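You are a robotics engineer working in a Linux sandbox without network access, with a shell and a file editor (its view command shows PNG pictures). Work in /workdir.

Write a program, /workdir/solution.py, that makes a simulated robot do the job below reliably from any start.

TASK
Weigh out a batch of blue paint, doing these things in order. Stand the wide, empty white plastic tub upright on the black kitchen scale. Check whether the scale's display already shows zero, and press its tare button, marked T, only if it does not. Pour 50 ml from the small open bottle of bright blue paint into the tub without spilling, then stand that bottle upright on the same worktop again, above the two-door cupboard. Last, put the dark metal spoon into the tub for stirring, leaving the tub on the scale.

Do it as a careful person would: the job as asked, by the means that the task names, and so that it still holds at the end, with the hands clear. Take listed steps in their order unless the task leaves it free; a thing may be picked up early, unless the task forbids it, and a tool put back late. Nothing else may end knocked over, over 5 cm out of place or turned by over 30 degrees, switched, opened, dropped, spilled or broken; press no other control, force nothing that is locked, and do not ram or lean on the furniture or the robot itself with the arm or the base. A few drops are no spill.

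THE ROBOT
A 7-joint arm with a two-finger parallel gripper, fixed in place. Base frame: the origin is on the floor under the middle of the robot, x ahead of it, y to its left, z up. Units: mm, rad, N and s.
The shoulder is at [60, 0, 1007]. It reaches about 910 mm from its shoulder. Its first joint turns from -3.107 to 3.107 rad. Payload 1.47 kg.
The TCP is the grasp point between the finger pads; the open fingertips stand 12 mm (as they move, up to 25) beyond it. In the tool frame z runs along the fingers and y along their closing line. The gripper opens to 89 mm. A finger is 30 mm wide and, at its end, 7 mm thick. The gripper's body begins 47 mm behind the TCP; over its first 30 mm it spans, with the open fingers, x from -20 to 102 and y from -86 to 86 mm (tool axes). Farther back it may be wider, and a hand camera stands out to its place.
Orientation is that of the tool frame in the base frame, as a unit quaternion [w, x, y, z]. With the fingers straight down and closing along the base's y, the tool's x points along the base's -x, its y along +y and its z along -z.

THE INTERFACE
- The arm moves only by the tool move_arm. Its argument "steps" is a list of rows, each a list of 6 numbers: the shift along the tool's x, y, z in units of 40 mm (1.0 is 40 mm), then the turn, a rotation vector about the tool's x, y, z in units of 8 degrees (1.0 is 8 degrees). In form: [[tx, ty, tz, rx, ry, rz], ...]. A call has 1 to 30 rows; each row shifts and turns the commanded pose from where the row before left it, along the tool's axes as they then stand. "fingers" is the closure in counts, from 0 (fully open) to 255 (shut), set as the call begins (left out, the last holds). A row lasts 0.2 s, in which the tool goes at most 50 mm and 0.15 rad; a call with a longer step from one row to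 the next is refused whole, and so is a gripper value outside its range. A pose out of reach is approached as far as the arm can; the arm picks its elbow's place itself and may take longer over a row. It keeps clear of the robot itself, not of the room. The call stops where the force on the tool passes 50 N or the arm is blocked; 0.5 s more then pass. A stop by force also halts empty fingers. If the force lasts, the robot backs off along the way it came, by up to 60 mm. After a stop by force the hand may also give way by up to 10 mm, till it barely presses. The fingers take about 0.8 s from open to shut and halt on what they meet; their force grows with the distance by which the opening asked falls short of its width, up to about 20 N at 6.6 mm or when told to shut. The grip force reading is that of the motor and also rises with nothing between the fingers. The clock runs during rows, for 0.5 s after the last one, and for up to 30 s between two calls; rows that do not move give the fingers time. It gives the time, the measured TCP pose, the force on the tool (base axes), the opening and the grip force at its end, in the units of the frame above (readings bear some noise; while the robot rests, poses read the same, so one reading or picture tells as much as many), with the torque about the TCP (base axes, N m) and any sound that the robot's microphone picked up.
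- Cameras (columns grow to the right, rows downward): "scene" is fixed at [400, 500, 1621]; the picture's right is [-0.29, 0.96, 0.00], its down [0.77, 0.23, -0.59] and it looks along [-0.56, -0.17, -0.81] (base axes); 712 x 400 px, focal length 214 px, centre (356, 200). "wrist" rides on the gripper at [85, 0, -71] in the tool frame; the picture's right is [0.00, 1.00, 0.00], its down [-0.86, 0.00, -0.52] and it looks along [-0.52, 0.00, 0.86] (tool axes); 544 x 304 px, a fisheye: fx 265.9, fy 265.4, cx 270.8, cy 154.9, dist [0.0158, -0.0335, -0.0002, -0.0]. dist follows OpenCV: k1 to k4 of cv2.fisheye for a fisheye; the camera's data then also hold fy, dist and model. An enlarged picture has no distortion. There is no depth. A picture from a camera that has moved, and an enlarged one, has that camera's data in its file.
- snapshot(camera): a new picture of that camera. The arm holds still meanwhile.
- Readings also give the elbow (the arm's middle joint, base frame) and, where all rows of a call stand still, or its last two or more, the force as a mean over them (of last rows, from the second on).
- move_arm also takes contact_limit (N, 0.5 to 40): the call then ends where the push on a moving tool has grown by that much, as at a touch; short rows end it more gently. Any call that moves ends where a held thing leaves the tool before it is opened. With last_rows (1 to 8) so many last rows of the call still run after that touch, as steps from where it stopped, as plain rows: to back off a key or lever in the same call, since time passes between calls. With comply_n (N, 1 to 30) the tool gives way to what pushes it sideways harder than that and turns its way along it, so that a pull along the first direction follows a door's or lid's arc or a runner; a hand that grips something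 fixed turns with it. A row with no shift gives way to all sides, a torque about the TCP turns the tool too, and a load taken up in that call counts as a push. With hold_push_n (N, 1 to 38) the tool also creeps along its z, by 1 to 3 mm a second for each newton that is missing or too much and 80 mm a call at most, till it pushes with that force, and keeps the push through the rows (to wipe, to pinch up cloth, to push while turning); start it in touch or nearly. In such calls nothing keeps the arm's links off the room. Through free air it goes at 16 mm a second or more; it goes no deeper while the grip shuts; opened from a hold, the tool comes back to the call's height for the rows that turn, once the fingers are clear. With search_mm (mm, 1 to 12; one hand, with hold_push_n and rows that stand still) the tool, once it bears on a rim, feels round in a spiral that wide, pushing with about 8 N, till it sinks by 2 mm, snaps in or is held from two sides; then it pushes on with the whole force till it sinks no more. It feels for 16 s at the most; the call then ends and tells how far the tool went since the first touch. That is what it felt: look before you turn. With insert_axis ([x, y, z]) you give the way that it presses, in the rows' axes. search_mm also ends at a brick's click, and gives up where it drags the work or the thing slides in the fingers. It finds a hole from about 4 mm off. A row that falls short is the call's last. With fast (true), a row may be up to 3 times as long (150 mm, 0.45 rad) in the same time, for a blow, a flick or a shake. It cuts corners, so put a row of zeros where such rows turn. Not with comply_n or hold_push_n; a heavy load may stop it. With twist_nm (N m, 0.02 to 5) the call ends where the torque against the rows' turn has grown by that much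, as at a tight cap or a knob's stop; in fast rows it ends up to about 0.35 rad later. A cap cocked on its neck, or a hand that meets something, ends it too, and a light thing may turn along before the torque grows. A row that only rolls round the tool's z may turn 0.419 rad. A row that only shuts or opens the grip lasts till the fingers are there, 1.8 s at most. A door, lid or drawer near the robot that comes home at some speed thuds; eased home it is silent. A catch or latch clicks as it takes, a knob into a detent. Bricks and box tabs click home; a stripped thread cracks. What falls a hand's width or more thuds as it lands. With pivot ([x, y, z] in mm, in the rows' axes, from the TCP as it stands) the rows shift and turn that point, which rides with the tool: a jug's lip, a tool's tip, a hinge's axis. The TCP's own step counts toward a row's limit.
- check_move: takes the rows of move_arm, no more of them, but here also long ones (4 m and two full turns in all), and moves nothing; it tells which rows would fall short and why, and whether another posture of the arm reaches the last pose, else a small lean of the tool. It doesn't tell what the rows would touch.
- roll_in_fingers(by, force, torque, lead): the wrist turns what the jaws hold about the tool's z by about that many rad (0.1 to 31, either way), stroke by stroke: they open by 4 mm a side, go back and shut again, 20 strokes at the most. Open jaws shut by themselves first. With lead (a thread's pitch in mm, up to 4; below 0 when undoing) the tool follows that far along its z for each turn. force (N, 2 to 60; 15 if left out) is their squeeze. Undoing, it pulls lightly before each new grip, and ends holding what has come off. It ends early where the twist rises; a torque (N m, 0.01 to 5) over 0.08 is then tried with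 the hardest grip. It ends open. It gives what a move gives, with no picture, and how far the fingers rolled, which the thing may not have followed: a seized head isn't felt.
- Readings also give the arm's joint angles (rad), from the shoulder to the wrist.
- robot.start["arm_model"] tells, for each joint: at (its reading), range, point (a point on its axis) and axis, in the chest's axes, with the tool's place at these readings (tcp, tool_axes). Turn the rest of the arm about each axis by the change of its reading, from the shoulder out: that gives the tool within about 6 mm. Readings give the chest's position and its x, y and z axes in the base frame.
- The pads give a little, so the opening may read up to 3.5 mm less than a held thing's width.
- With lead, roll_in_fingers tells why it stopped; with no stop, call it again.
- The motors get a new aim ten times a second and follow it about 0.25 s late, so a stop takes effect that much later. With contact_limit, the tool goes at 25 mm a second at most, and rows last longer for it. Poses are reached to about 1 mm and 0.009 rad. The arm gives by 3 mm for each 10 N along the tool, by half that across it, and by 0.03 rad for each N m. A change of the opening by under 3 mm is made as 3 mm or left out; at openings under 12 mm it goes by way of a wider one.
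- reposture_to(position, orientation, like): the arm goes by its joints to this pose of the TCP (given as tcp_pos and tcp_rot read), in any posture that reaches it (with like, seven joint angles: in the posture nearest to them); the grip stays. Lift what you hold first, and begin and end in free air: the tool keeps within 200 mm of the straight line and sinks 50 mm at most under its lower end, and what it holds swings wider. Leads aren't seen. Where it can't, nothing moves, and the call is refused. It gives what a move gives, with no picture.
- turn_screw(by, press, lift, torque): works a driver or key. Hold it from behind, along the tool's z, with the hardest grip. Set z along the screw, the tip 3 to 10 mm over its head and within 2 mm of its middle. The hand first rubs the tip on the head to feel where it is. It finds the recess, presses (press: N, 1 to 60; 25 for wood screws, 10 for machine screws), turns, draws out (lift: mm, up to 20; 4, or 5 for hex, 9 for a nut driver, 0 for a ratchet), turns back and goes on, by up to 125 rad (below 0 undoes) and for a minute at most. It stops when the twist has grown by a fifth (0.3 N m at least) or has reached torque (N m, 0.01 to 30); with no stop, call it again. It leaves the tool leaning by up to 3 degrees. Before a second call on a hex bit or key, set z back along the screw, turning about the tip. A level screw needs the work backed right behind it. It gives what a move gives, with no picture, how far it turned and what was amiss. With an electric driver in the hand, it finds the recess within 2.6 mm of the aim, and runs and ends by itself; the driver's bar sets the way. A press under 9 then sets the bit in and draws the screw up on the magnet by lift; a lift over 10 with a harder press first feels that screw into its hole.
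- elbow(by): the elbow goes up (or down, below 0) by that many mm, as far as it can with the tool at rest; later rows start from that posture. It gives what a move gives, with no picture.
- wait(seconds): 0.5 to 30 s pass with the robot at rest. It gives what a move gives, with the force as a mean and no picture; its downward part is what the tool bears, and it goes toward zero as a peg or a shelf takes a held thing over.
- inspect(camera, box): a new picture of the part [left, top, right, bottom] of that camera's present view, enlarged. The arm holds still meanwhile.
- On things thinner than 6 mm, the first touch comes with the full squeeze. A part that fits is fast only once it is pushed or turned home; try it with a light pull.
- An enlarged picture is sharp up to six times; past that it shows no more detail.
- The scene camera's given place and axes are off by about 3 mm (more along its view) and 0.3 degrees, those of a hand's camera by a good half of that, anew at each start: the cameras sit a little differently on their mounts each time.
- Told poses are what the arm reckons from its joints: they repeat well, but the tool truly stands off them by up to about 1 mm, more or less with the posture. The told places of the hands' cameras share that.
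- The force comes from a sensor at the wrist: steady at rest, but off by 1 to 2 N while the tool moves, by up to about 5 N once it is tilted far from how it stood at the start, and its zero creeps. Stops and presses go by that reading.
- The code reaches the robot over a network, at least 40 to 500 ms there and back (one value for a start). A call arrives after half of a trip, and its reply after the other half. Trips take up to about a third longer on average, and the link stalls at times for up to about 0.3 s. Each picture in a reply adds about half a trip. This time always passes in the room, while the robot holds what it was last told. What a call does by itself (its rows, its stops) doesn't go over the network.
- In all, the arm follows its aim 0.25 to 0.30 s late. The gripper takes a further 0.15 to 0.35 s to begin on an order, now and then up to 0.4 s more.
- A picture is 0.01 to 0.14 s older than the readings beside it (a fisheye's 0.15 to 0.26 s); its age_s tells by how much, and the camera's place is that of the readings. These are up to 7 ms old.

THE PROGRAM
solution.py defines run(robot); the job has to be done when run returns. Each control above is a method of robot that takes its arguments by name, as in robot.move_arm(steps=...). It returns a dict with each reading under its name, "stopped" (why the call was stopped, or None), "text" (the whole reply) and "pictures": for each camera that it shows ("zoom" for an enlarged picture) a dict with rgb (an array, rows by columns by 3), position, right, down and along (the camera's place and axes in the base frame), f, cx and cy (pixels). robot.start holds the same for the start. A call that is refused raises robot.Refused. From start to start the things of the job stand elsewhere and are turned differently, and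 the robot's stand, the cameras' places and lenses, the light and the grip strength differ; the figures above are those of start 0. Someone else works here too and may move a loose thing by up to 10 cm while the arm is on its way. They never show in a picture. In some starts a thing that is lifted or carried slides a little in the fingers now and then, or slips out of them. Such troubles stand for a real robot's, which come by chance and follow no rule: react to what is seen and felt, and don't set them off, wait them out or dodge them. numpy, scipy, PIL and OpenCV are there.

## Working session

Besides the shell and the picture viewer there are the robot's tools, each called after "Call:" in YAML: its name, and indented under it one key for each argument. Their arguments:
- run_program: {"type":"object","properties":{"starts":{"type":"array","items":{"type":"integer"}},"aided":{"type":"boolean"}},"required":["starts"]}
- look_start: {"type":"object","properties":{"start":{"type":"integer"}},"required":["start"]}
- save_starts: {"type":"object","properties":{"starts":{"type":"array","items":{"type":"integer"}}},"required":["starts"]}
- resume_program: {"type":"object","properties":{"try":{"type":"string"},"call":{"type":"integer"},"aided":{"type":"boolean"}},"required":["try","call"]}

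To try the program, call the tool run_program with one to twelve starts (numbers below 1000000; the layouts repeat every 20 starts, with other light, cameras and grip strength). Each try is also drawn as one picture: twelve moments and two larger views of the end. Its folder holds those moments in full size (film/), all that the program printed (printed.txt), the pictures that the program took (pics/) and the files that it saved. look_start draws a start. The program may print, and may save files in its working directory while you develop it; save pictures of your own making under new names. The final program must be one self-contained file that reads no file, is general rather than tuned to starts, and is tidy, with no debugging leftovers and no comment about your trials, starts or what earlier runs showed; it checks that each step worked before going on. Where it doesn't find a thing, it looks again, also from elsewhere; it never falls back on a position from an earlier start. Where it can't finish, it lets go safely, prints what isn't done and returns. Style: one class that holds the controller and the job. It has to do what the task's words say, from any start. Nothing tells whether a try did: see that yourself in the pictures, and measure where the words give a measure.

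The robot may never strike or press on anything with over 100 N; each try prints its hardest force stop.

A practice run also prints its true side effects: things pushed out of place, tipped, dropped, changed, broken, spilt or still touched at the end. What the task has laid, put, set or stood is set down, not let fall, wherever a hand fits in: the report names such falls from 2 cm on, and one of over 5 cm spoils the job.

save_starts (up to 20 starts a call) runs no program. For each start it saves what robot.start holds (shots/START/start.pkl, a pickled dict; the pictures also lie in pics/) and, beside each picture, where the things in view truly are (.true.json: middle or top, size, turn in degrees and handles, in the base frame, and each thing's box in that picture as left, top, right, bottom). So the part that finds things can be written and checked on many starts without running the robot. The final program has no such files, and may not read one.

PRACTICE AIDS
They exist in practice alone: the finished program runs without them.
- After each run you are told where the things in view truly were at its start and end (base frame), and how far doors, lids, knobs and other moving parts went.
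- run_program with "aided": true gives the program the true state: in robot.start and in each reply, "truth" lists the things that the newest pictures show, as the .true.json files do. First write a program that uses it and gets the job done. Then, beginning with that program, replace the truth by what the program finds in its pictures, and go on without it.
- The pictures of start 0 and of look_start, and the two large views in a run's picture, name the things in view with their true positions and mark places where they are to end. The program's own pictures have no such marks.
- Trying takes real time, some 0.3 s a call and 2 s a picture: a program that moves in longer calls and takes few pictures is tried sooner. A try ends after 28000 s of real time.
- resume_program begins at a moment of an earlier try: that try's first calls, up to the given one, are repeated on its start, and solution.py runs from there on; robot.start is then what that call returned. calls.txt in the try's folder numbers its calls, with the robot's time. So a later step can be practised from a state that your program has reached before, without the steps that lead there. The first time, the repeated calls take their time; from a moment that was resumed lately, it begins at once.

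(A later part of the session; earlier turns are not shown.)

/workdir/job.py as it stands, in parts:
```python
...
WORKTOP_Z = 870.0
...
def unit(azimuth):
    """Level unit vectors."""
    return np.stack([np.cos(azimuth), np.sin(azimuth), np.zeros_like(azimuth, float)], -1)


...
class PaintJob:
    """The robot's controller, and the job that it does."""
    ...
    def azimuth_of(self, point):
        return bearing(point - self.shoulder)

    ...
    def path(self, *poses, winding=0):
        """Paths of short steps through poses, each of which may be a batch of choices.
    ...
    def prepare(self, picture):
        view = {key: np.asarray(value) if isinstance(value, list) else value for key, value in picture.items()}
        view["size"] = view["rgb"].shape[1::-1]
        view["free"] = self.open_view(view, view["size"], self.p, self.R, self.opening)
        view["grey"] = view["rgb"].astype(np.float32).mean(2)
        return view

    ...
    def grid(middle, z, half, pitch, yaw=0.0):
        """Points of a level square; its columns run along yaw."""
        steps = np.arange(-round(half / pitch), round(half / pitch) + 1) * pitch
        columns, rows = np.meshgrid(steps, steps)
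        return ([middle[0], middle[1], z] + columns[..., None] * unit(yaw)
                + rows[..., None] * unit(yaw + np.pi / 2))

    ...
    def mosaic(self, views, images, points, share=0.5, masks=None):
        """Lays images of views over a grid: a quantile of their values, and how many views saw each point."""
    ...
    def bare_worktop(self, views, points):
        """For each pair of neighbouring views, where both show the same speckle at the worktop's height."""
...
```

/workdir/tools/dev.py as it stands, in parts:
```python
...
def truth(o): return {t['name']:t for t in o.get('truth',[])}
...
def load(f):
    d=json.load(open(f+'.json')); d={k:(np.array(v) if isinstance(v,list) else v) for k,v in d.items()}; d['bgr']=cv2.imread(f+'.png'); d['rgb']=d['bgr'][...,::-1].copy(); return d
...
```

```bash
cd /workdir && cat src/c_vision.py && cat tools/dev.py && cat tools/build.sh tools/sweep.py tools/sheet.py
```

```text
    # ------------------------------------------------------------------ pictures

    @staticmethod
    def project(view, points):
        """The pixels at which points show in a view."""
        rays = points - view["position"]
        x, y, z = (rays @ view[key] for key in ("right", "down", "along"))
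        if view.get("model") == "fisheye":
            off = np.hypot(x, y) + 1e-9
            angle = np.minimum(np.arctan2(off, z), 1.4)
            gain = angle * np.polyval(np.r_[view["dist"][::-1], 1], angle ** 2) / off
        else:
            gain = 1 / np.maximum(z, 1e-3)
        return np.stack([view["cx"] - 0.5 + view["f"] * gain * x,
                         view["cy"] - 0.5 + view.get("fy", view["f"]) * gain * y], -1)

    def sample(self, view, image, points):
        """An image of a view, read off at a grid of points."""
        pixels = self.project(view, points).clip(-1e4, 1e4).astype(np.float32)
        return cv2.remap(np.asarray(image, np.float32), pixels, None, cv2.INTER_LINEAR)

    def silhouette(self, view, size, bodies):
        """The mask of convex bodies, each given by points, in a view."""
        mask = np.zeros(size[::-1], np.uint8)
        for points in bodies:
            pixels = self.project(view, points).clip(-2e4, 2e4).round().astype(np.int32)
            cv2.fillConvexPoly(mask, cv2.convexHull(pixels), 1)
        return mask

    def camera_at(self, p, R):
        """The hand camera's data with the tool at a pose."""
        axes = {key: R @ axis for key, axis in self.lens_axes.items()}
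        return dict(self.lens, position=p + R @ self.lens_place, **axes)

    def open_view(self, view, size, p, R, opening, bodies=()):
        """The part of a hand camera's view that the fingers and some bodies leave free."""
        fingers = [self.box_points([box], 100) @ R.T + p for box in self.finger_boxes(opening)]
        hidden = cv2.dilate(self.silhouette(view, size, fingers + list(bodies)), np.ones((9, 9), np.uint8))
        if view.get("model") == "fisheye":
            rows, columns = np.indices(hidden.shape)
            hidden[np.hypot(columns - size[0] / 2, rows - size[1] / 2) > 0.49 * size[0]] = 1
        return 1 - hidden

    def prepare(self, picture):
        view = {key: np.asarray(value) if isinstance(value, list) else value for key, value in picture.items()}
        view["size"] = view["rgb"].shape[1::-1]
        view["free"] = self.open_view(view, view["size"], self.p, self.R, self.opening)
        view["grey"] = view["rgb"].astype(np.float32).mean(2)
        return view

    def look(self):
        self.rest()
        return self.prepare(self.robot.snapshot(camera="wrist")["pictures"]["wrist"])

    def look_closely(self, point, radius, settle=True):
        """An enlarged picture of the ball round a point, or None if that is out of view."""
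        camera = self.camera_at(self.p, self.R)
        pixel = self.project(camera, point)
        half = max(radius * camera["f"] / np.linalg.norm(point - camera["position"]), 30)
        box = np.clip([pixel - half, pixel + half], 0, self.lens_size).round().astype(int)
        if np.any(box[1] - box[0] < half):
            return None
        if settle:
            self.rest()
        return self.prepare(self.robot.inspect(camera="wrist", box=box.ravel().tolist())["pictures"]["zoom"])

    @staticmethod
    def grid(middle, z, half, pitch, yaw=0.0):
        """Points of a level square; its columns run along yaw."""
        steps = np.arange(-round(half / pitch), round(half / pitch) + 1) * pitch
        columns, rows = np.meshgrid(steps, steps)
        return ([middle[0], middle[1], z] + columns[..., None] * unit(yaw)
                + rows[..., None] * unit(yaw + np.pi / 2))

    @staticmethod
    def rings(place, axes, profile, count=24):
        """Points on a round thing, given as (radius, height) pairs along its z axis."""
        around = unit(np.linspace(0, 2 * np.pi, count, endpoint=False))
        return np.concatenate([around * radius + UP * height for radius, height in profile]) @ axes.T + place

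    def tub_points(self, place):
        return self.rings(place, np.eye(3), [(TUB_FOOT, 0), (55, 60), (TUB_RIM + 1, TUB_HEIGHT)])

    def bottle_points(self, place, axes=np.eye(3)):
        profile = [(BOTTLE_BODY, z) for z in np.linspace(0, BOTTLE_SHOULDER, 6)]
        return self.rings(place, axes, profile + [(BOTTLE_NECK, 104), (BOTTLE_NECK, BOTTLE_HEIGHT)], 12)

    def on_scale(self, spot, scale=None):
        place, yaw = scale or self.things["scale"]
        spot = np.asarray(spot, float)
        return place + spot[..., :1] * unit(yaw) + spot[..., 1:] * unit(yaw + np.pi / 2)

    def mosaic(self, views, images, points, share=0.5, masks=None):
        """Lays images of views over a grid: a quantile of their values, and how many views saw each point."""
        layers = np.array([self.sample(view, image, points) for view, image in zip(views, images)])
        masks = masks or [view["free"] for view in views]
        seen = np.array([self.sample(view, mask, points) > 0.99 for view, mask in zip(views, masks)])
        count = seen.sum(0)
        ordered = np.sort(np.where(seen, layers, np.inf), 0)
        rank = (np.maximum(count - 1, 0) * share).round().astype(int)
        return np.where(count > 0, np.take_along_axis(ordered, rank[None], 0)[0], 0), count

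    def unhidden(self, view, names):
        """The part of a view that is hidden neither by the hand nor by the named things."""
        shapes = {"tub": self.tub_points, "bottle": self.bottle_points}
        bodies = [shapes[name](self.things[name][0]) for name in names if name in self.things]
        return view["free"] & (1 - cv2.dilate(self.silhouette(view, view["size"], bodies), np.ones((7, 7), np.uint8)))

    @staticmethod
    def match(image, seen, points, pattern, reach, yaws):
        """Where a pattern correlates best with an image over a grid: (score, place, yaw).

        pattern(u, v) gives its values and their weights, within reach of its origin.
        """
        pitch = np.linalg.norm(points[0, 1] - points[0, 0])
        steps = np.arange(-round(reach / pitch), round(reach / pitch) + 1) * pitch
        x, y = np.meshgrid(steps, steps)
        seen = seen.astype(np.float32)
        image = (image - np.median(image[seen > 0]) if seen.any() else image).astype(np.float32) * seen
        best = (-1.0, None, None)
        for yaw in yaws:
            value, weight = pattern(x * np.cos(yaw) + y * np.sin(yaw), y * np.cos(yaw) - x * np.sin(yaw))
            weight = weight / weight.sum()

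            def total(a, b):
                return cv2.filter2D(a, -1, b.astype(np.float32), borderType=cv2.BORDER_CONSTANT)

            cover = np.maximum(total(seen, weight), 1e-3)
            mean_i, mean_p = total(image, weight) / cover, total(seen, weight * value) / cover
            spread_i = np.maximum(total(image ** 2, weight) / cover - mean_i ** 2, 0) + 0.01
            spread_p = np.maximum(total(seen, weight * value ** 2) / cover - mean_p ** 2, 0) + 0.01
            score = (total(image, weight * value) / cover - mean_i * mean_p) / np.sqrt(spread_i * spread_p)
            score = score * np.minimum(cover / 0.85, 1)
            at = np.unravel_index(score.argmax(), score.shape)
            if score[at] > best[0]:
                best = (float(score[at]), points[at].copy(), wrap(yaw))
        return best

    # ------------------------------------------------------------------ finding the things

    def find_tub(self, views, middle, half, floor):
        """The tub standing at a height, found by its round rim: (score, place, yaw)."""
        for pitch, width in ((2.5, 2.5), (1.0, 1.6)):
            points = self.grid(middle, floor + TUB_HEIGHT, half + 75, pitch)
            offsets = self.grid([0, 0], 0, 70, pitch)
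            ring = np.exp(-0.5 * ((np.linalg.norm(offsets, axis=2) - TUB_RIM + 0.5) / width) ** 2)
            ring, twice = (ring / ring.sum()).astype(np.float32), (2 * bearing(offsets)).astype(np.float32)
            fields = np.zeros((3,) + points.shape[:2], np.float32)
            for view in views:
                seen = cv2.erode(self.sample(view, view["free"], points), np.ones((5, 5), np.uint8)) > 0.99
                gy, gx = np.gradient(blur(self.sample(view, np.log(view["grey"] + 10), points), 0.8) / pitch)
                strength = gx ** 2 + gy ** 2 + 0.015 ** 2
                fields += np.array([(gx ** 2 - gy ** 2) / strength, 2 * gx * gy / strength, seen]) * seen
            along, across, cover = (cv2.filter2D(field, -1, kernel, borderType=cv2.BORDER_CONSTANT) for field, kernel
                                    in zip(fields, (ring * np.cos(twice), ring * np.sin(twice), ring)))
            score = (along + across) / np.maximum(cover, 0.6 * len(views))
            at = np.unravel_index(score.argmax(), score.shape)
            middle, half = points[at], 8
        return float(score[at]), middle - UP * TUB_HEIGHT, 0.0

    @staticmethod
    def scale_pattern(u, v):
        """The scale's front: a light display and a T on black, and the light worktop round it."""
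        def within(middle, half):
            return np.clip(0.5 - np.maximum(np.abs(u - middle[0]) - half[0], np.abs(v - middle[1]) - half[1]) / 2, 0, 1)

        v = v + DISPLAY_MIDDLE[1]
        display, body = within(DISPLAY_MIDDLE, DISPLAY_HALF), within(SCALE_MIDDLE, SCALE_HALF)
        text = within(DISPLAY_MIDDLE, (22, 10))
        light = display + 1 - body + 0.6 * within(BUTTON_MIDDLE, (2, 4))
        near = within(DISPLAY_MIDDLE, np.add(DISPLAY_HALF, 8))
        return light, within((0, -100), (100, 42)) * (1 + 5 * near) * (1 - 0.8 * text)

    def find_scale(self, views, middle, half, yaws):
        """The scale, with its display near a point: (score, middle of its pan, yaw)."""
        images = [np.log(view["grey"] + 10) for view in views]
        masks = [self.unhidden(view, ["tub", "bottle"]) for view in views]
        for pitch in (3.0, 1.0):
            points = self.grid(middle, WORKTOP_Z + SCALE_HEIGHT, half + 110, pitch)
            image, count = self.mosaic(views, images, points, 0.3, masks)
            score, middle, yaw = self.match(image, count > 0, points, self.scale_pattern, 110, yaws)
            half, yaws = 6, yaw + np.arange(-4, 5) * DEG
        return score, self.on_scale(np.negative(DISPLAY_MIDDLE), (middle, yaw)), yaw

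    def blueness(self, view):
        red, green, blue = np.moveaxis(blur(view["rgb"], 0.7) / self.tint, 2, 0)
        return np.clip(np.minimum(blue - red, 1.5 * (green - red)) / (blue + red + 12) / 0.3, 0, 1)

    def paint_outline(self, view, mask, point):
        """The extent of the blue patch round a point, as (directions, reaches in px), where it is unhidden."""
        blue = cv2.morphologyEx(((self.blueness(view) > 0.6) & (mask > 0)).astype(np.uint8),
                                cv2.MORPH_OPEN, np.ones((3, 3), np.uint8))
        around = self.silhouette(view, view["size"], [self.rings(point, np.eye(3), [(20, -30), (20, 30)])])
        labels, _ = ndimage.label(blue)
        pixels = np.argwhere(np.isin(labels, labels[(around > 0) & (blue > 0)]))[:, ::-1]
        if len(pixels) < 40:
            return np.zeros((0, 2)), np.zeros(0)
        directions = unit(np.linspace(0, 2 * np.pi, 32, endpoint=False))[:, :2]
        tips = pixels[(pixels @ directions.T).argmax(0)]
        inner = cv2.erode(mask, np.ones((7, 7), np.uint8), borderValue=0)[tips[:, 1], tips[:, 0]] > 0
        return directions[inner], (tips * directions).sum(1)[inner] + 0.5

    def find_bottle(self, views, middle, half):
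        """The bottle, found by the upright column of paint in it: (score, place, the paint's level)."""
        masks = [self.unhidden(view, ["tub"]) for view in views]
        points = self.grid(middle, WORKTOP_Z, half, 4.0)
        votes, cover = np.zeros((2,) + points.shape[:2])
        for view, mask in zip(views, masks):
            blue = self.blueness(view)
            for z in (10, 30, 50):
                seen = self.sample(view, mask, points + UP * z)
                votes += seen * self.sample(view, blue, points + UP * z)
                cover += seen
        score = blur(votes / np.maximum(cover, 1.2 * len(views)), 3)
        at = np.unravel_index(score.argmax(), score.shape)
        outlines = [self.paint_outline(view, mask, points[at] + UP * 40) for view, mask in zip(views, masks)]
        if sum(len(reaches) for _, reaches in outlines) < 16:
            return 0.0, points[at], 0.0

        def misfit(guess):
            radius = BOTTLE_BODY - BOTTLE_WALL
            column = self.rings([guess[0], guess[1], WORKTOP_Z], np.eye(3), [(radius, 2), (radius, guess[2])], 48)
            return np.concatenate([((self.project(view, column) @ directions.T).max(0) - reaches)
                                   * np.linalg.norm(column.mean(0) - view["position"]) / view["f"]
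                                   for view, (directions, reaches) in zip(views, outlines)])

        fit = optimize.least_squares(misfit, [*points[at][:2], 70], loss="cauchy", f_scale=1.5)
        agrees = np.mean(np.abs(fit.fun) < 4) if 25 < fit.x[2] < BOTTLE_HEIGHT else 0
        return float(min(score[at], agrees)), np.array([*fit.x[:2], WORKTOP_Z]), fit.x[2]

    @staticmethod
    def spoon_pattern(u, v):
        """The spoon's outline from above, with a margin of worktop."""
        bowl = (np.hypot((u - SPOON_BOWL_MIDDLE) / SPOON_BOWL_HALF[0], v / SPOON_BOWL_HALF[1]) - 1) * SPOON_BOWL_HALF[1]
        width = np.interp(u, [-16, 0, 66, SPOON_HALF], [3.2, 2.2, 6.6, 3.5])
        handle = np.maximum(np.abs(v) - width, np.abs(u - 30) - SPOON_HALF + 30)
        weight = np.where(bowl < 2, 1.0, 3.0 * (handle < 8) + 1.0 * (bowl < 10))
        return np.clip(0.5 - np.minimum(bowl, handle) / 3, 0, 1), weight

    def metal(self, view):
        """How much darker or browner than the worktop round it each pixel is."""
        rgb = blur(view["rgb"], 0.7) / self.tint
        grey = rgb.mean(2)
        size = int(100 * view["f"] / (view["position"][2] - WORKTOP_Z) / 4) | 1
        small = cv2.resize(grey, None, fx=0.25, fy=0.25, interpolation=cv2.INTER_AREA)
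        ground = cv2.resize(ndimage.percentile_filter(small, 70, size=min(size, 61)), view["size"])
        brown = (rgb[..., 0] - rgb[..., 2]) / (rgb[..., 0] + rgb[..., 2] + 10)
        return np.clip(np.maximum((1 - grey / (ground + 1) - 0.2) / 0.45, (brown - 0.04) / 0.16), 0, 1)

    def find_spoon(self, views, middle, half):
        """The spoon lying on the worktop: (score, its middle, yaw of its handle)."""
        images = [self.metal(view) for view in views]
        masks = [self.unhidden(view, ["tub", "bottle"]) for view in views]
        yaws = np.arange(0, 360, 5) * DEG
        for pitch in (2.5, 1.0):
            points = self.grid(middle, WORKTOP_Z + 7, half + 90, pitch)
            image, count = self.mosaic(views, images, points, 0.5, masks)
            seen = (count > 0) & self.on_map(self.clutter["worktop"], points)
            score, middle, yaw = self.match(image, seen, points, self.spoon_pattern, 90, yaws)
            half, yaws = 8, yaw + np.arange(-5, 6) * DEG
        return score, middle - UP * 7, yaw

    # ------------------------------------------------------------------ the survey

    def bare_worktop(self, views, points):
        """For each pair of neighbouring views, where both show the same speckle at the worktop's height."""
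        speckle = []
        for view in views:
            image = self.sample(view, np.log(view["grey"] + 10), points)
            detail = blur(image, 0.7) - blur(image, 2.2)
            seen = cv2.erode(self.sample(view, view["free"], points), np.ones((7, 7), np.uint8)) > 0.99
            speckle.append(seen * detail / np.sqrt(blur(detail ** 2, 1.6) + 0.003 ** 2))
        return [blur(a * b, 3.5) / np.sqrt(np.maximum(blur(a * a, 3.5), 0.4) * np.maximum(blur(b * b, 3.5), 0.4))
                for a, b in zip(speckle, speckle[1:])]

import numpy as np, os, sys, time, pickle, cv2
from scipy.spatial.transform import Rotation as Rot
np.set_printoptions(precision=2,suppress=True,linewidth=200)
def quatR(q): return Rot.from_quat([q[1],q[2],q[3],q[0]]).as_matrix()
def Rquat(R):
    q=Rot.from_matrix(R).as_quat(); return [float(q[3]),float(q[0]),float(q[1]),float(q[2])]
def rot(ax,a): ax=np.array(ax,float); return Rot.from_rotvec(ax/np.linalg.norm(ax)*a).as_matrix()
def down(yaw):
    x=np.array([np.cos(yaw),np.sin(yaw),0]); z=np.array([0,0,-1.]); return np.c_[x,np.cross(z,x),z]
def side(az,al,s=1):
    f=np.array([np.cos(az),np.sin(az),0]); a=np.array([0,0,1.])
    z=f*np.cos(al)-a*np.sin(al); x=s*(a*np.cos(al)+f*np.sin(al)); return np.c_[x,np.cross(z,x),z]
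def proj(pic,P):
    d=np.atleast_2d(P)-pic['position']; c=np.c_[d@pic['right'],d@pic['down'],d@pic['along']]
    if pic.get('model')=='fisheye':
        r=np.hypot(c[:,0],c[:,1])+1e-9; t=np.arctan2(r,c[:,2]); k=pic['dist']
        td=t*(1+k[0]*t**2+k[1]*t**4+k[2]*t**6+k[3]*t**8)
        return np.c_[pic['cx']+pic['f']*td*c[:,0]/r,pic['cy']+pic['fy']*td*c[:,1]/r]
    return np.c_[pic['cx']+pic['f']*c[:,0]/c[:,2],pic['cy']+pic['f']*c[:,1]/c[:,2]]
class C:
    def __init__(s,robot):
        s.r=robot; s.take(robot.start); s.scene=robot.start.get('pictures',{}).get('scene')
    def take(s,o):
        s.o=o; s.p=np.array(o['tcp_pos'],float); s.R=quatR(o['tcp_rot']); return o
    def rows(s,poses,step=35,turn=0.12):
        rows=[];pc=s.p;Rc=s.R
        for p,R in poses:
            p=np.array(p,float); rv=Rot.from_matrix(Rc.T@R).as_rotvec(); d=p-pc
            n=int(max(1,np.ceil(np.linalg.norm(d)/step),np.ceil(np.linalg.norm(rv)/turn)))
            for i in range(n):
                rows.append([float(v) for v in list(Rc.T@d/n/40)+list(rv/n/np.radians(8))]); Rc=Rc@Rot.from_rotvec(rv/n).as_matrix()
            pc=p
        return rows
    def path(s,poses,step=35,turn=0.12,still=0,**kw):
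        rows=s.rows(poses,step,turn)+[[0]*6]*still
        for i in range(0,len(rows),30):
            o=s.take(s.r.move_arm(steps=rows[i:i+30],**kw))
            if o['stopped']: break
        p,R=poses[-1]
        print('t',o['time'],'go',np.array(p),'err',s.p-p,np.degrees(Rot.from_matrix(s.R@R.T).as_rotvec()),o['stopped'],'F',o['force'],'op',o['opening'],o['finger_force'],'q',o['joint angles'])
        return o
    def go(s,p,R=None,**kw): return s.path([(p,s.R if R is None else R)],**kw)
    def grip(s,n,rows=5):
        o=s.take(s.r.move_arm(steps=[[0]*6]*rows,fingers=n)); print('grip',n,o['opening'],o['finger_force'],o['tcp_pos'],o.get('mean force')); return o
    def zoom(s,cam,P,rad):
        if cam=='scene': pic=s.scene
        else:
            pic=dict(position=s.p+s.R@[85,0,-71],right=s.R@[0,1,0],down=s.R@[-.857,0,-.515],along=s.R@[-.515,0,.857],f=265.9,fy=265.4,cx=270.8,cy=154.9,dist=[0.0158,-0.0335,-0.0002,0],model='fisheye')
        u=proj(pic,P)[0]; h=rad*pic['f']/np.linalg.norm(P-pic['position'])
        W,H=(712,400) if cam=='scene' else (544,304)
        box=[int(np.clip(u[0]-h,0,W-10)),int(np.clip(u[1]-h,0,H-10)),int(np.clip(u[0]+h,10,W)),int(np.clip(u[1]+h,10,H))]
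        return s.r.inspect(camera=cam,box=box)['pictures']['zoom']
def truth(o): return {t['name']:t for t in o.get('truth',[])}
def tolog():
    sys.stdout=open('log.txt','w',buffering=1)
D=np.radians
def U(a): return np.array([np.cos(a),np.sin(a),0.])
Z=np.array([0,0,1.])
import json
def load(f):
    d=json.load(open(f+'.json')); d={k:(np.array(v) if isinstance(v,list) else v) for k,v in d.items()}; d['bgr']=cv2.imread(f+'.png'); d['rgb']=d['bgr'][...,::-1].copy(); return d
def rectify(pic,o,ex,ey,nx,ny):
    X,Y=np.meshgrid(np.arange(nx),np.arange(ny)); P=o+X.reshape(-1,1)*ex+Y.reshape(-1,1)*ey
    uv=proj(pic,P).astype(np.float32).reshape(ny,nx,2)
    return cv2.remap(pic['bgr'],uv[...,0]-.5,uv[...,1]-.5,cv2.INTER_CUBIC)
#!/bin/bash
# build.sh        -> final program; build.sh dev X -> with the dev hooks of tools/X.py
cd /workdir
cat src/*.py > job.py
if [ "$1" = dev ]; then cat job.py > solution.py; printf '\nimport sys; sys.path.insert(0,"/workdir/tools")\nexec(open("/workdir/tools/%s.py").read())\n' "${2:-hook}" >> solution.py; else cp job.py solution.py; fi
python3 -m pyflakes job.py 2>/dev/null; python3 -c "import ast;ast.parse(open('/workdir/solution.py').read())"
from dev import tolog, truth, json
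def run(robot):
    tolog(); j=PaintJob(robot); T=truth(robot.start)
    P=np.array([t.get('centre',t.get('top')) for n,t in T.items() if n in('rinse tub','cyan paint bottle','old spoon','kitchen scale pan')])
    a=j.azimuth_of(P)
    for az in np.arange(a.min()-12*DEG,a.max()+22*DEG,10*DEG):
        j.go_to_station(az); j.rest(); o=robot.snapshot(camera='wrist'); T.update(truth(o)); print(az,j.p,j.q)
    json.dump(T,open('truth.json','w'))
import sys,cv2,numpy as np
out=sys.argv[1]; cols=int(sys.argv[2]); sc=float(sys.argv[3]); fs=sys.argv[4:]
ims=[]
for f in fs:
    im=cv2.imread(f); im=cv2.resize(im,None,fx=sc,fy=sc,interpolation=cv2.INTER_AREA if sc<1 else cv2.INTER_CUBIC)
    cv2.putText(im,f[-40:],(5,14),0,0.45,(0,255,255),1); ims.append(im)
h=max(i.shape[0] for i in ims); w=max(i.shape[1] for i in ims)
rows=(len(ims)+cols-1)//cols
S=np.zeros((rows*h,cols*w,3),np.uint8)
for k,i in enumerate(ims): S[k//cols*h:k//cols*h+i.shape[0],k%cols*w:k%cols*w+i.shape[1]]=i
cv2.imwrite(out,S)
```

```bash
cd /workdir && ls runs runs/011_start22 runs/011_start22/pics runs/009_start20 runs/009_start20/pics && cat runs/011_start22/truth.json | python3 -m json.tool | head -150 && cat runs/011_start22/calls.txt | head -20
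```

```text
runs:
002_start1
003_start0
004_start0
005_start0
006_start0
007_start0
008_start0
009_start20
009_start21
009_start22
009_start23
009_start24
009_start25
009_start26
009_start27
009_start29
009_start30
010_start31
010_start32
010_start33
010_start34
010_start35
010_start36
010_start37
010_start38
010_start39
011_start22
011_start24
011_start30
011_start32
011_start35
011_start38

runs/009_start20:
calls.txt
film
film.png
log.txt
pics
printed.txt
solution.py
truth.json

runs/009_start20/pics:
000_scene.json
000_scene.png
000_wrist.json
000_wrist.png
002_wrist.json
002_wrist.png
003_zoom.json
003_zoom.png
006_wrist.json
006_wrist.png
008_wrist.json
008_wrist.png
009_scene.json
009_scene.png

runs/011_start22:
calls.txt
film
film.png
log.txt
pics
printed.txt
solution.py
truth.json

runs/011_start22/pics:
000_scene.json
000_scene.png
000_wrist.json
000_wrist.png
003_wrist.json
003_wrist.png
007_wrist.json
007_wrist.png
011_wrist.json
011_wrist.png
014_wrist.json
014_wrist.png
018_wrist.json
018_wrist.png
021_wrist.json
021_wrist.png
025_wrist.json
025_wrist.png
028_wrist.json
028_wrist.png
{
    "rinse tub": {
        "name": "rinse tub",
        "centre": [
            194.0,
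            416.0,
            930.0
        ],
        "size": [
            126.0,
            123.0,
            120.0
        ],
        "yaw": 46.0,
        "tilt": 0,
        "foot_top_z": [
            870.0,
            990.0
        ]
    },
    "kitchen scale pan": {
        "name": "kitchen scale pan",
        "top": [
            260.0,
            643.0,
            888.0
        ],
        "size": [
            146.0,
            140.0
        ],
        "yaw": -45.0
    },
    "kitchen scale tare button": {
        "name": "kitchen scale tare button",
        "centre": [
            225.0,
            530.0,
            889.0
        ],
        "handles": [
            [
                225.0,
                530.0,
                891.0
            ]
        ],
        "moves": "slides",
        "axis": [
            0.0,
            0.0,
            -1.0
        ],
        "now": -0.0,
        "shut_open": [
            0.0,
            2.0
        ]
    },
    "cyan paint bottle": {
        "name": "cyan paint bottle",
        "centre": [
            404.0,
            566.0,
            930.0
        ],
        "size": [
            49.0,
            49.0,
            120.0
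        ],
        "yaw": -94.0,
        "tilt": 0,
        "foot_top_z": [
            870.0,
            990.0
        ]
    },
    "paint cupboard worktop": {
        "name": "paint cupboard worktop",
        "top": [
            480.0,
            450.0,
            870.0
        ],
        "size": [
            892.0,
            560.0
        ],
        "yaw": -45.0
    },
    "old spoon": {
        "name": "old spoon",
        "centre": [
            437.0,
            194.0,
            873.0
        ],
        "size": [
            155.0,
            39.0,
            11.0
        ],
        "yaw": 44.0,
        "tilt": 4,
        "foot_top_z": [
            861.0,
            884.0
        ]
    },
    "white nozzle tip": {
        "name": "white nozzle tip",
        "centre": [
            544.0,
            545.0,
            1077.0
        ],
        "size": [
            10.0,
            9.0,
            11.0
        ],
        "yaw": -45.0,
        "tilt": 0,
        "foot_top_z": [
            1072.0,
            1083.0
        ]
    },
    "white nozzle cap": {
        "name": "white nozzle cap",
        "centre": [
            544.0,
            545.0,
            1053.0
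        ],
        "size": [
            41.0,
            41.0,
            51.0
        ],
        "yaw": -45.0,
        "tilt": 0,
        "foot_top_z": [
            1027.0,
            1078.0
        ]
    },
    "white bottle cap": {
        "name": "white bottle cap",
1 3.7 s reposture_to
2 5.0 s wait
3 5.3 s snapshot
4 6.6 s reposture_to
5 7.9 s wait
6 8.2 s snapshot
7 9.6 s reposture_to
8 10.9 s wait
9 11.2 s snapshot
10 12.5 s reposture_to
11 13.8 s wait
12 14.1 s snapshot
13 15.4 s reposture_to
14 16.7 s wait
15 17.0 s snapshot
16 18.4 s reposture_to
17 19.6 s wait
18 19.9 s snapshot
19 21.3 s reposture_to
20 22.5 s wait
```

```bash
cd /workdir && python3 tools/sheet.py view/a.png 3 1 $(ls runs/011_start22/pics/*wrist.png)
```

```text
(no output)
```

View /workdir/view/a.png

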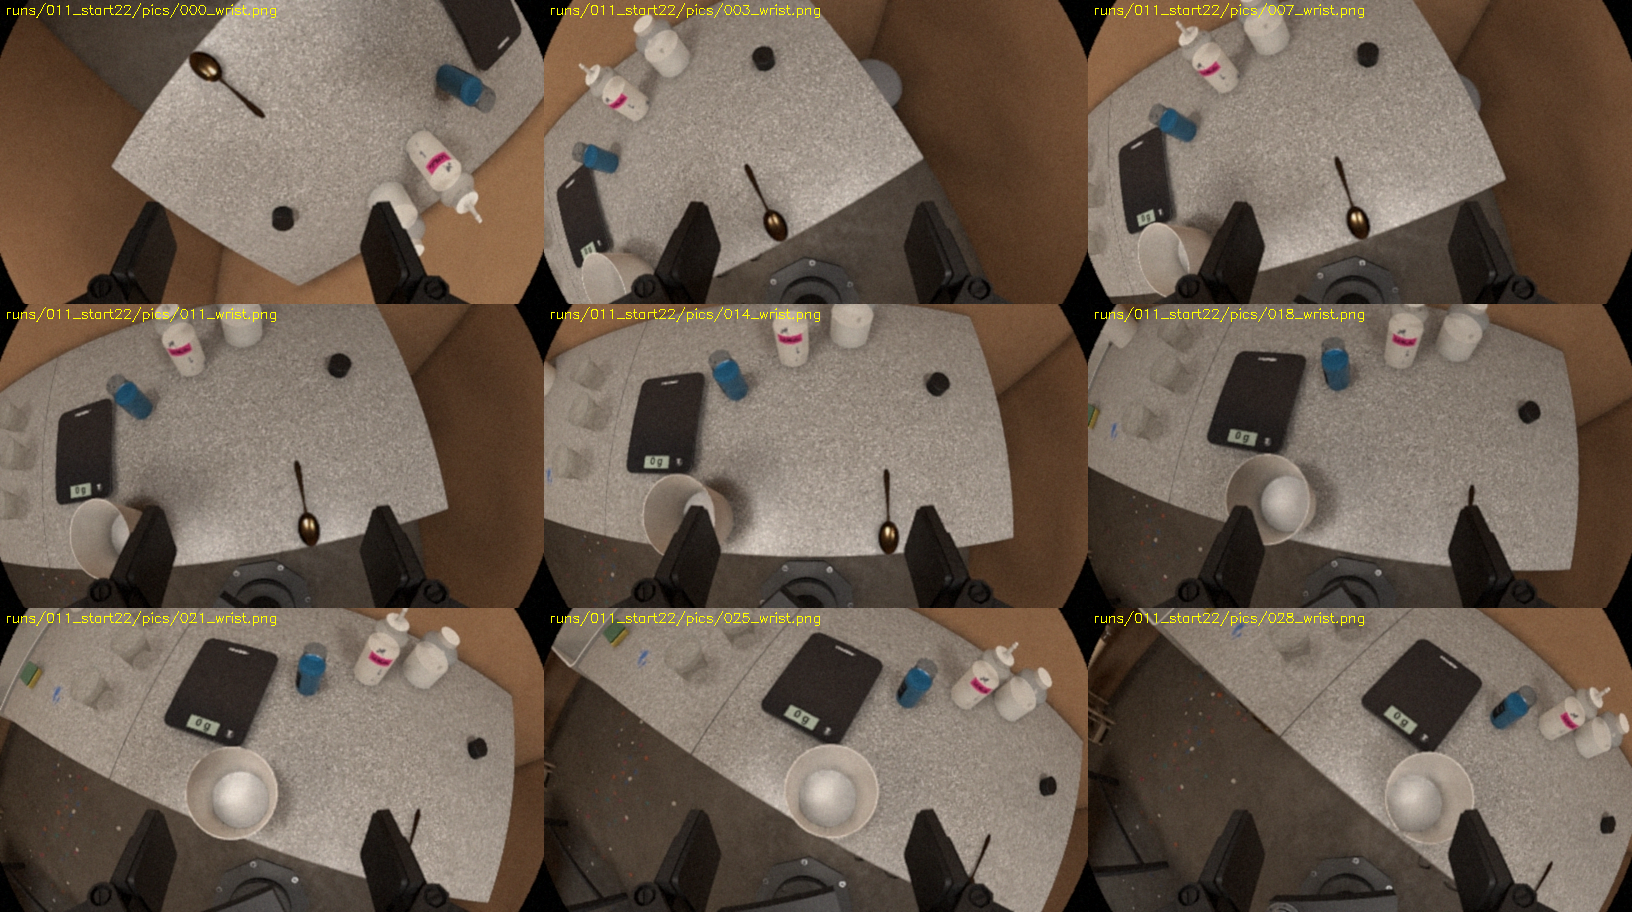

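```bash
cd /workdir && cat > tools/off.py <<'EOF'
import sys,glob,pickle,json,time,os
sys.path.insert(0,'/workdir'); sys.path.insert(0,'/workdir/tools')
import numpy as np, cv2
from dev import load
import job
from job import *
np.set_printoptions(precision=2,suppress=True,linewidth=200)
class Fake:
    class Refused(Exception): pass
    def __init__(s,n): s.start=pickle.load(open(f'/workdir/shots/{n%20}/start.pkl','rb'))
def mk(run):
    n=int(run.rstrip('/').split('start')[-1]); r=Fake(n)
    w=load(run+'/pics/000_wrist'); r.start['pictures']['wrist']={k:v for k,v in w.items() if k!='bgr'}
    return PaintJob(r)
def view(j,f,opening=89):
    d=load(f[:-4] if f.endswith('.png') else f); d.pop('bgr')
    if d.get('model')=='fisheye':
        A=np.array([d[k] for k in('right','down','along')]).T; B=np.array([j.lens_axes[k] for k in('right','down','along')]).T
        j.R=Rotation.from_matrix(A@B.T).as_matrix(); j.p=d['position']-j.R@j.lens_place
    j.opening=opening
    return j.prepare(d)
def sweep(run):
    j=mk(run); V=[view(j,f) for f in sorted(glob.glob(run+'/pics/*_wrist.png'))[1:]]
    return j,V,json.load(open(run+'/truth.json'))
def pos(t): return np.array(t.get('centre',t.get('top')))
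def show(name,ims,cols):
    ims=[np.clip(i,0,255).astype(np.uint8) for i in ims]; ims=[cv2.cvtColor(i,cv2.COLOR_GRAY2BGR) if i.ndim==2 else i for i in ims]
    h=max(i.shape[0] for i in ims); w=max(i.shape[1] for i in ims); rows=(len(ims)+cols-1)//cols
    S=np.zeros((rows*h,cols*w,3),np.uint8)
    for k,i in enumerate(ims): S[k//cols*h:k//cols*h+i.shape[0],k%cols*w:k%cols*w+i.shape[1]]=i
    cv2.imwrite('/workdir/view/'+name+'.png',S)
EOF
bash tools/build.sh dev sweep; cat > /tmp/t1.py <<'EOF'
from off import *
ims=[]
for n in (22,24,30,35,38):
    j,V,T=sweep(f'runs/011_start{n}')
    t=time.time()
    pts=j.grid(j.shoulder+unit(np.float64(j.azimuth_of(V[len(V)//2]['position'])))*450,WORKTOP_Z,600,2.0)
    B=np.array(j.bare_worktop(V,pts))
    m,c=j.mosaic(V,[v['grey'] for v in V],pts)
    print(time.time()-t)
    S=np.sort(B,0)
    ims+= [m[::-1]*1.2,S[-1][::-1]*255,S[-2][::-1]*255]
show('a',[cv2.resize(i,None,fx=.75,fy=.75,interpolation=cv2.INTER_AREA) for i in ims[:9]],3)
show('b',[cv2.resize(i,None,fx=.75,fy=.75,interpolation=cv2.INTER_AREA) for i in ims[9:]],3)
EOF
PYTHONPATH=tools python3 /tmp/t1.py
```

```text
Traceback (most recent call last):
  File "/tmp/t1.py", line 1, in <module>
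    from off import *
  File "/workdir/tools/off.py", line 3, in <module>
    import numpy as np, cv2
ModuleNotFoundError: No module named 'cv2'
```

View /workdir/view/a.png

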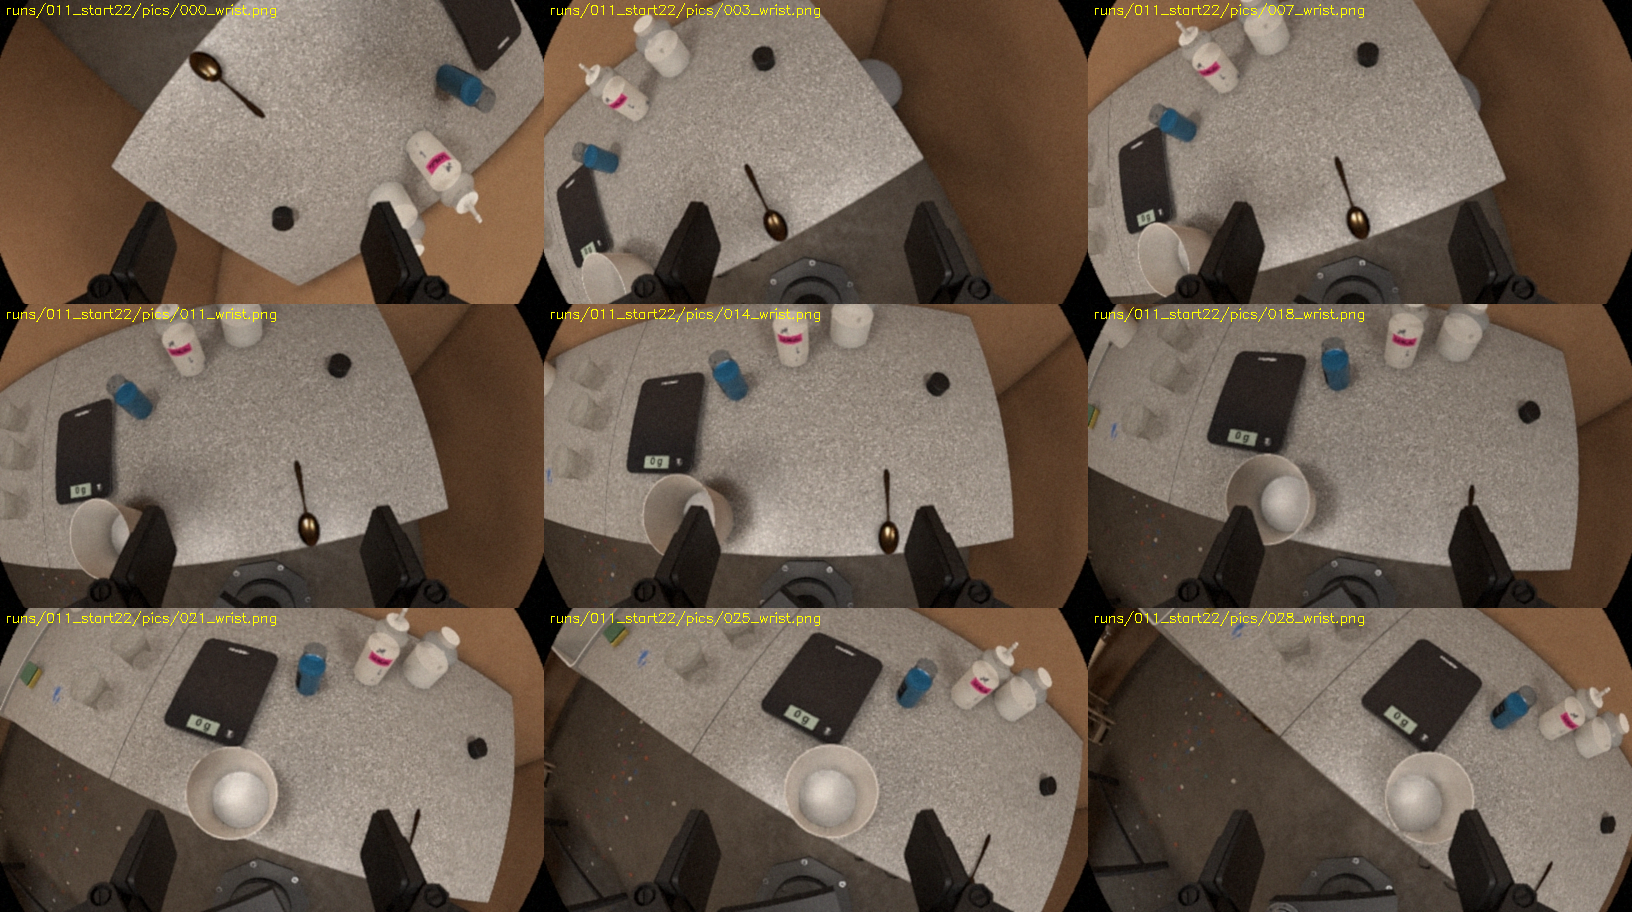

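```bash
cd /workdir && echo $PYTHONPATH; cat > py <<'EOF'
#!/bin/bash
cd /workdir; PYTHONPATH=$PYTHONPATH:/workdir/tools exec python3 "$@"
EOF
chmod +x py; ./py /tmp/t1.py
```

```text
0.6948521137237549
0.6327328681945801
0.49739575386047363
0.5599210262298584
0.4851362705230713
```

View /workdir/view/a.png

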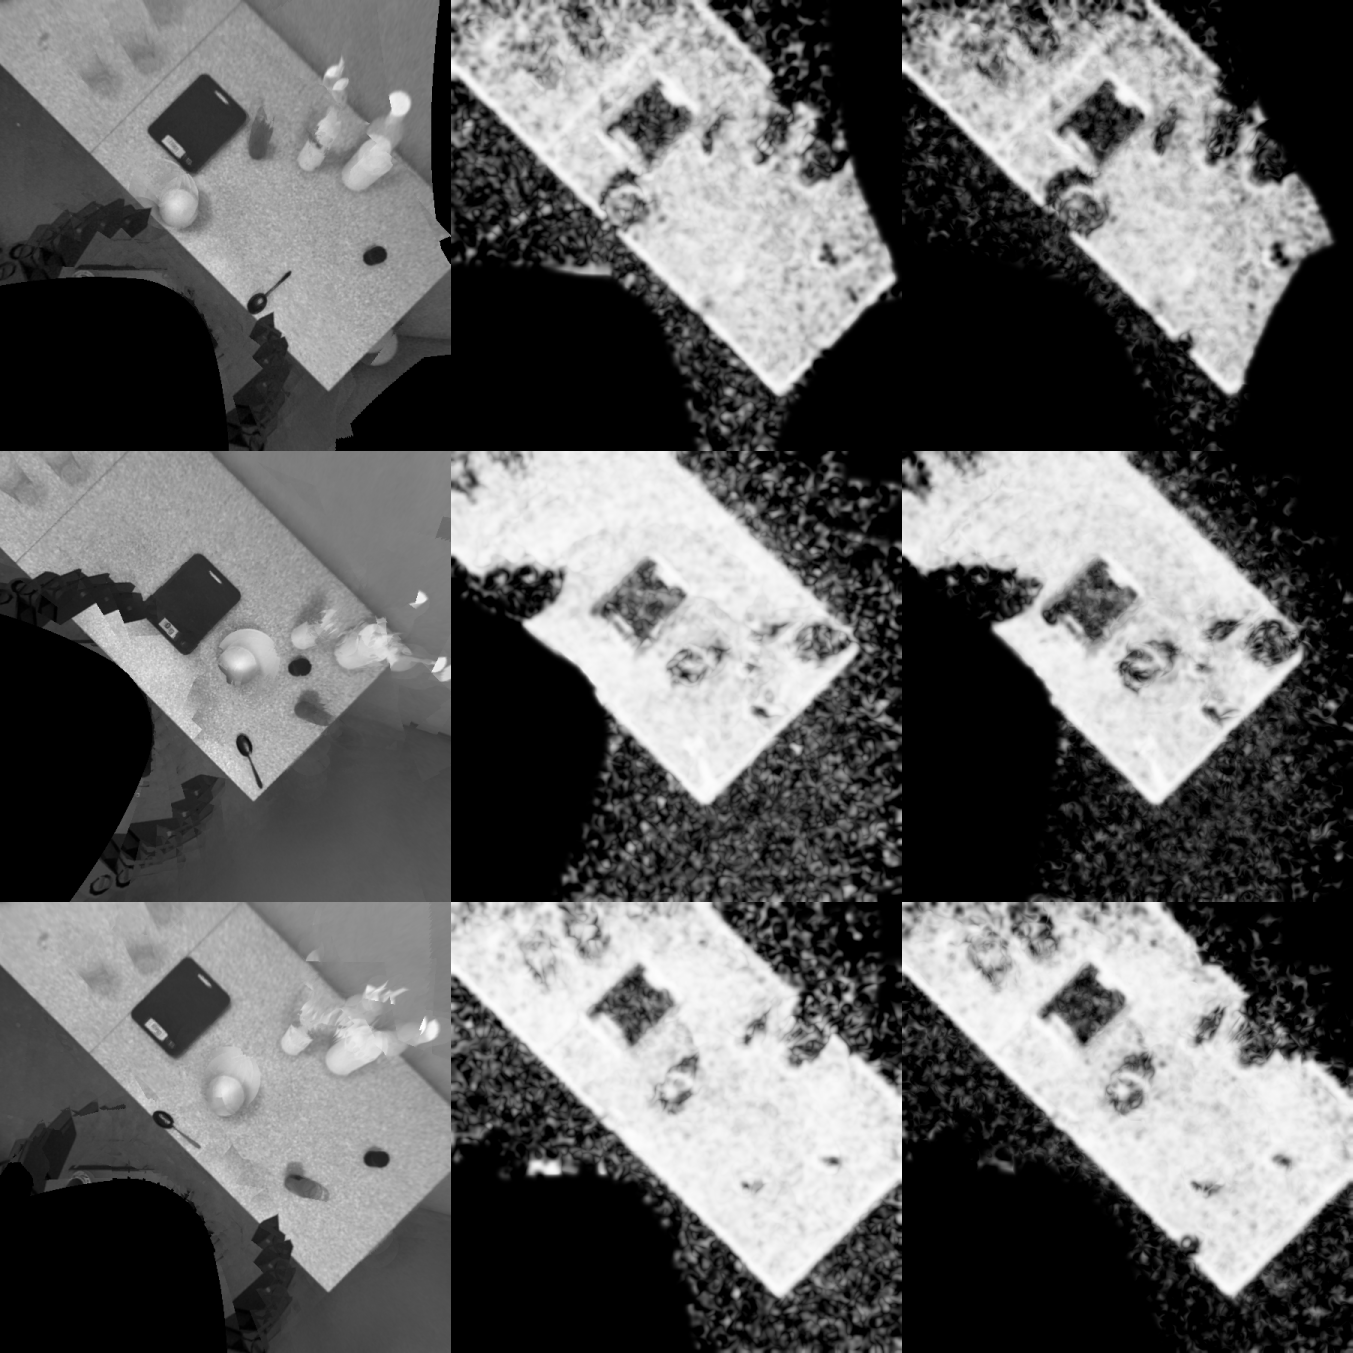

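```bash
cd /workdir && cat > /tmp/t2.py <<'EOF'
from off import *
ims=[]
for n in (22,24):
    j,V,T=sweep(f'runs/011_start{n}')
    v=V[3]; im=v['rgb'][...,::-1].copy()
    c,_=cv2.findContours(v['free'],cv2.RETR_LIST,cv2.CHAIN_APPROX_NONE); 
    im=np.clip(im*1.8,0,255).astype(np.uint8)
    cv2.drawContours(im,c,-1,(0,0,255),1); ims.append(cv2.resize(im,None,fx=1.5,fy=1.5))
    print(j.lens,j.lens_place,j.lens_axes)
show('a',ims,2)
EOF
./py /tmp/t2.py
```

```text
{'f': 265.9, 'fy': 265.4, 'cx': 270.8, 'cy': 154.9, 'dist': array([ 0.02, -0.03, -0.  , -0.  ]), 'model': 'fisheye'} [ -5.5 -96.  -71.1] {'right': array([-0.,  1., -0.]), 'down': array([-0.86, -0.  , -0.52]), 'along': array([-0.52, -0.  ,  0.86])}
{'f': 265.9, 'fy': 265.4, 'cx': 270.8, 'cy': 154.9, 'dist': array([ 0.02, -0.03, -0.  , -0.  ]), 'model': 'fisheye'} [-91.5 -65.3 -73.5] {'right': array([-0.,  1., -0.]), 'down': array([-0.86, -0.  , -0.52]), 'along': array([-0.52, -0.  ,  0.86])}
```

View /workdir/view/a.png

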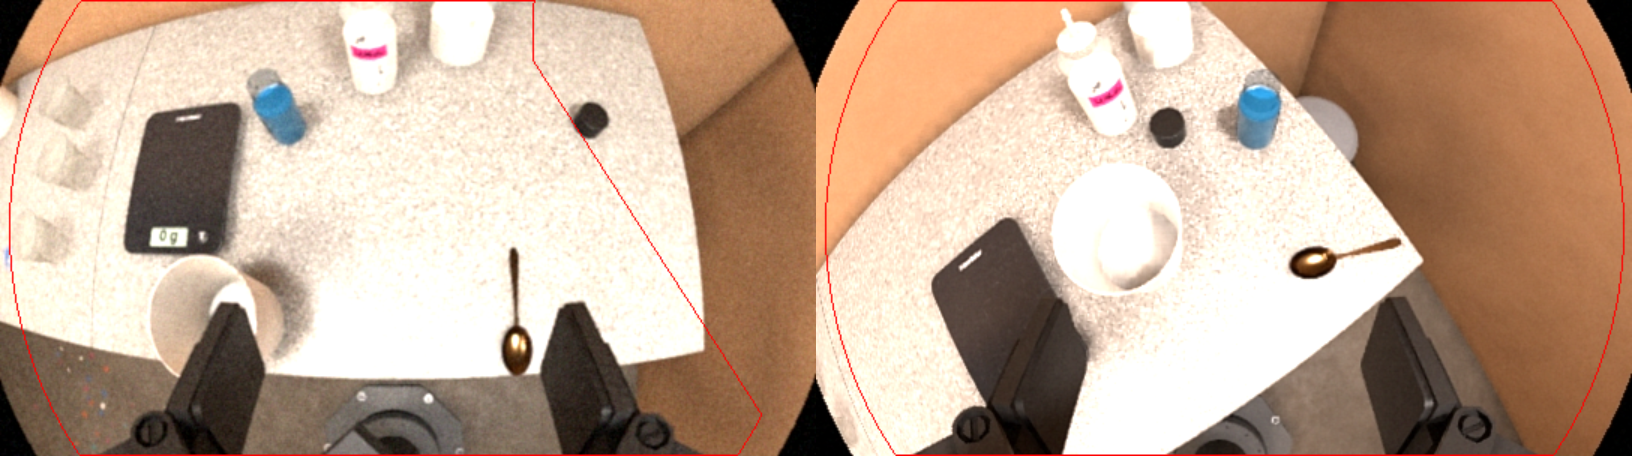

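```bash
cd /workdir && sed -i "/w=load(run+'\/pics\/000_wrist')/d" tools/off.py && ./py /tmp/t2.py; ./py - <<'EOF'
from off import *
for n in (2,4,10):
    s=Fake(n).start; print(s['tcp_pos'],s['chest position'],s['joint angles']); 
    for r in glob.glob(f'runs/*_start{n+20}'): print(r,load(r+'/pics/000_wrist')['position'],s['pictures']['wrist']['position'])
EOF
```

```text
{'f': 265.9, 'fy': 265.4, 'cx': 270.8, 'cy': 154.9, 'dist': array([ 0.02, -0.03, -0.  , -0.  ]), 'model': 'fisheye'} [ 85.4  -0.2 -70.9] {'right': array([-0.,  1.,  0.]), 'down': array([-0.86, -0.  , -0.52]), 'along': array([-0.52, -0.  ,  0.86])}
{'f': 265.9, 'fy': 265.4, 'cx': 270.8, 'cy': 154.9, 'dist': array([ 0.02, -0.03, -0.  , -0.  ]), 'model': 'fisheye'} [ 85.2  -0.3 -71. ] {'right': array([-0.,  1., -0.]), 'down': array([-0.86, -0.  , -0.52]), 'along': array([-0.52,  0.  ,  0.86])}
[319.0, 353.6, 1200.8] [-0.1, -0.2, 1007.0] [0.85, -0.033, 0.087, 1.396, 0.002, 1.778, -2.204]
runs/009_start22 [ 324.5  257.6 1271.9] [ 233.6  353.4 1271.7]
runs/011_start22 [ 324.5  257.6 1271.9] [ 233.6  353.4 1271.7]
[147.9, 284.4, 1259.6] [-0.1, -0.0, 1006.8] [1.265, -0.386, 0.003, 1.545, 0.002, 1.981, -1.871]
runs/009_start24 [ 239.4  219.1 1333.1] [  62.7  284.1 1330.6]
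runs/011_start24 [ 239.4  219.1 1333.1] [  62.7  284.1 1330.6]
[262.0, 290.9, 1234.4] [0.0, 0.0, 1007.0] [0.955, -0.258, 0.007, 1.522, 0.002, 1.881, -2.18]
runs/011_start30 [ 110.9  340.  1310.9] [ 176.9  290.5 1305.2]
runs/009_start30 [ 110.9  340.  1310.9] [ 176.9  290.5 1305.2]
```

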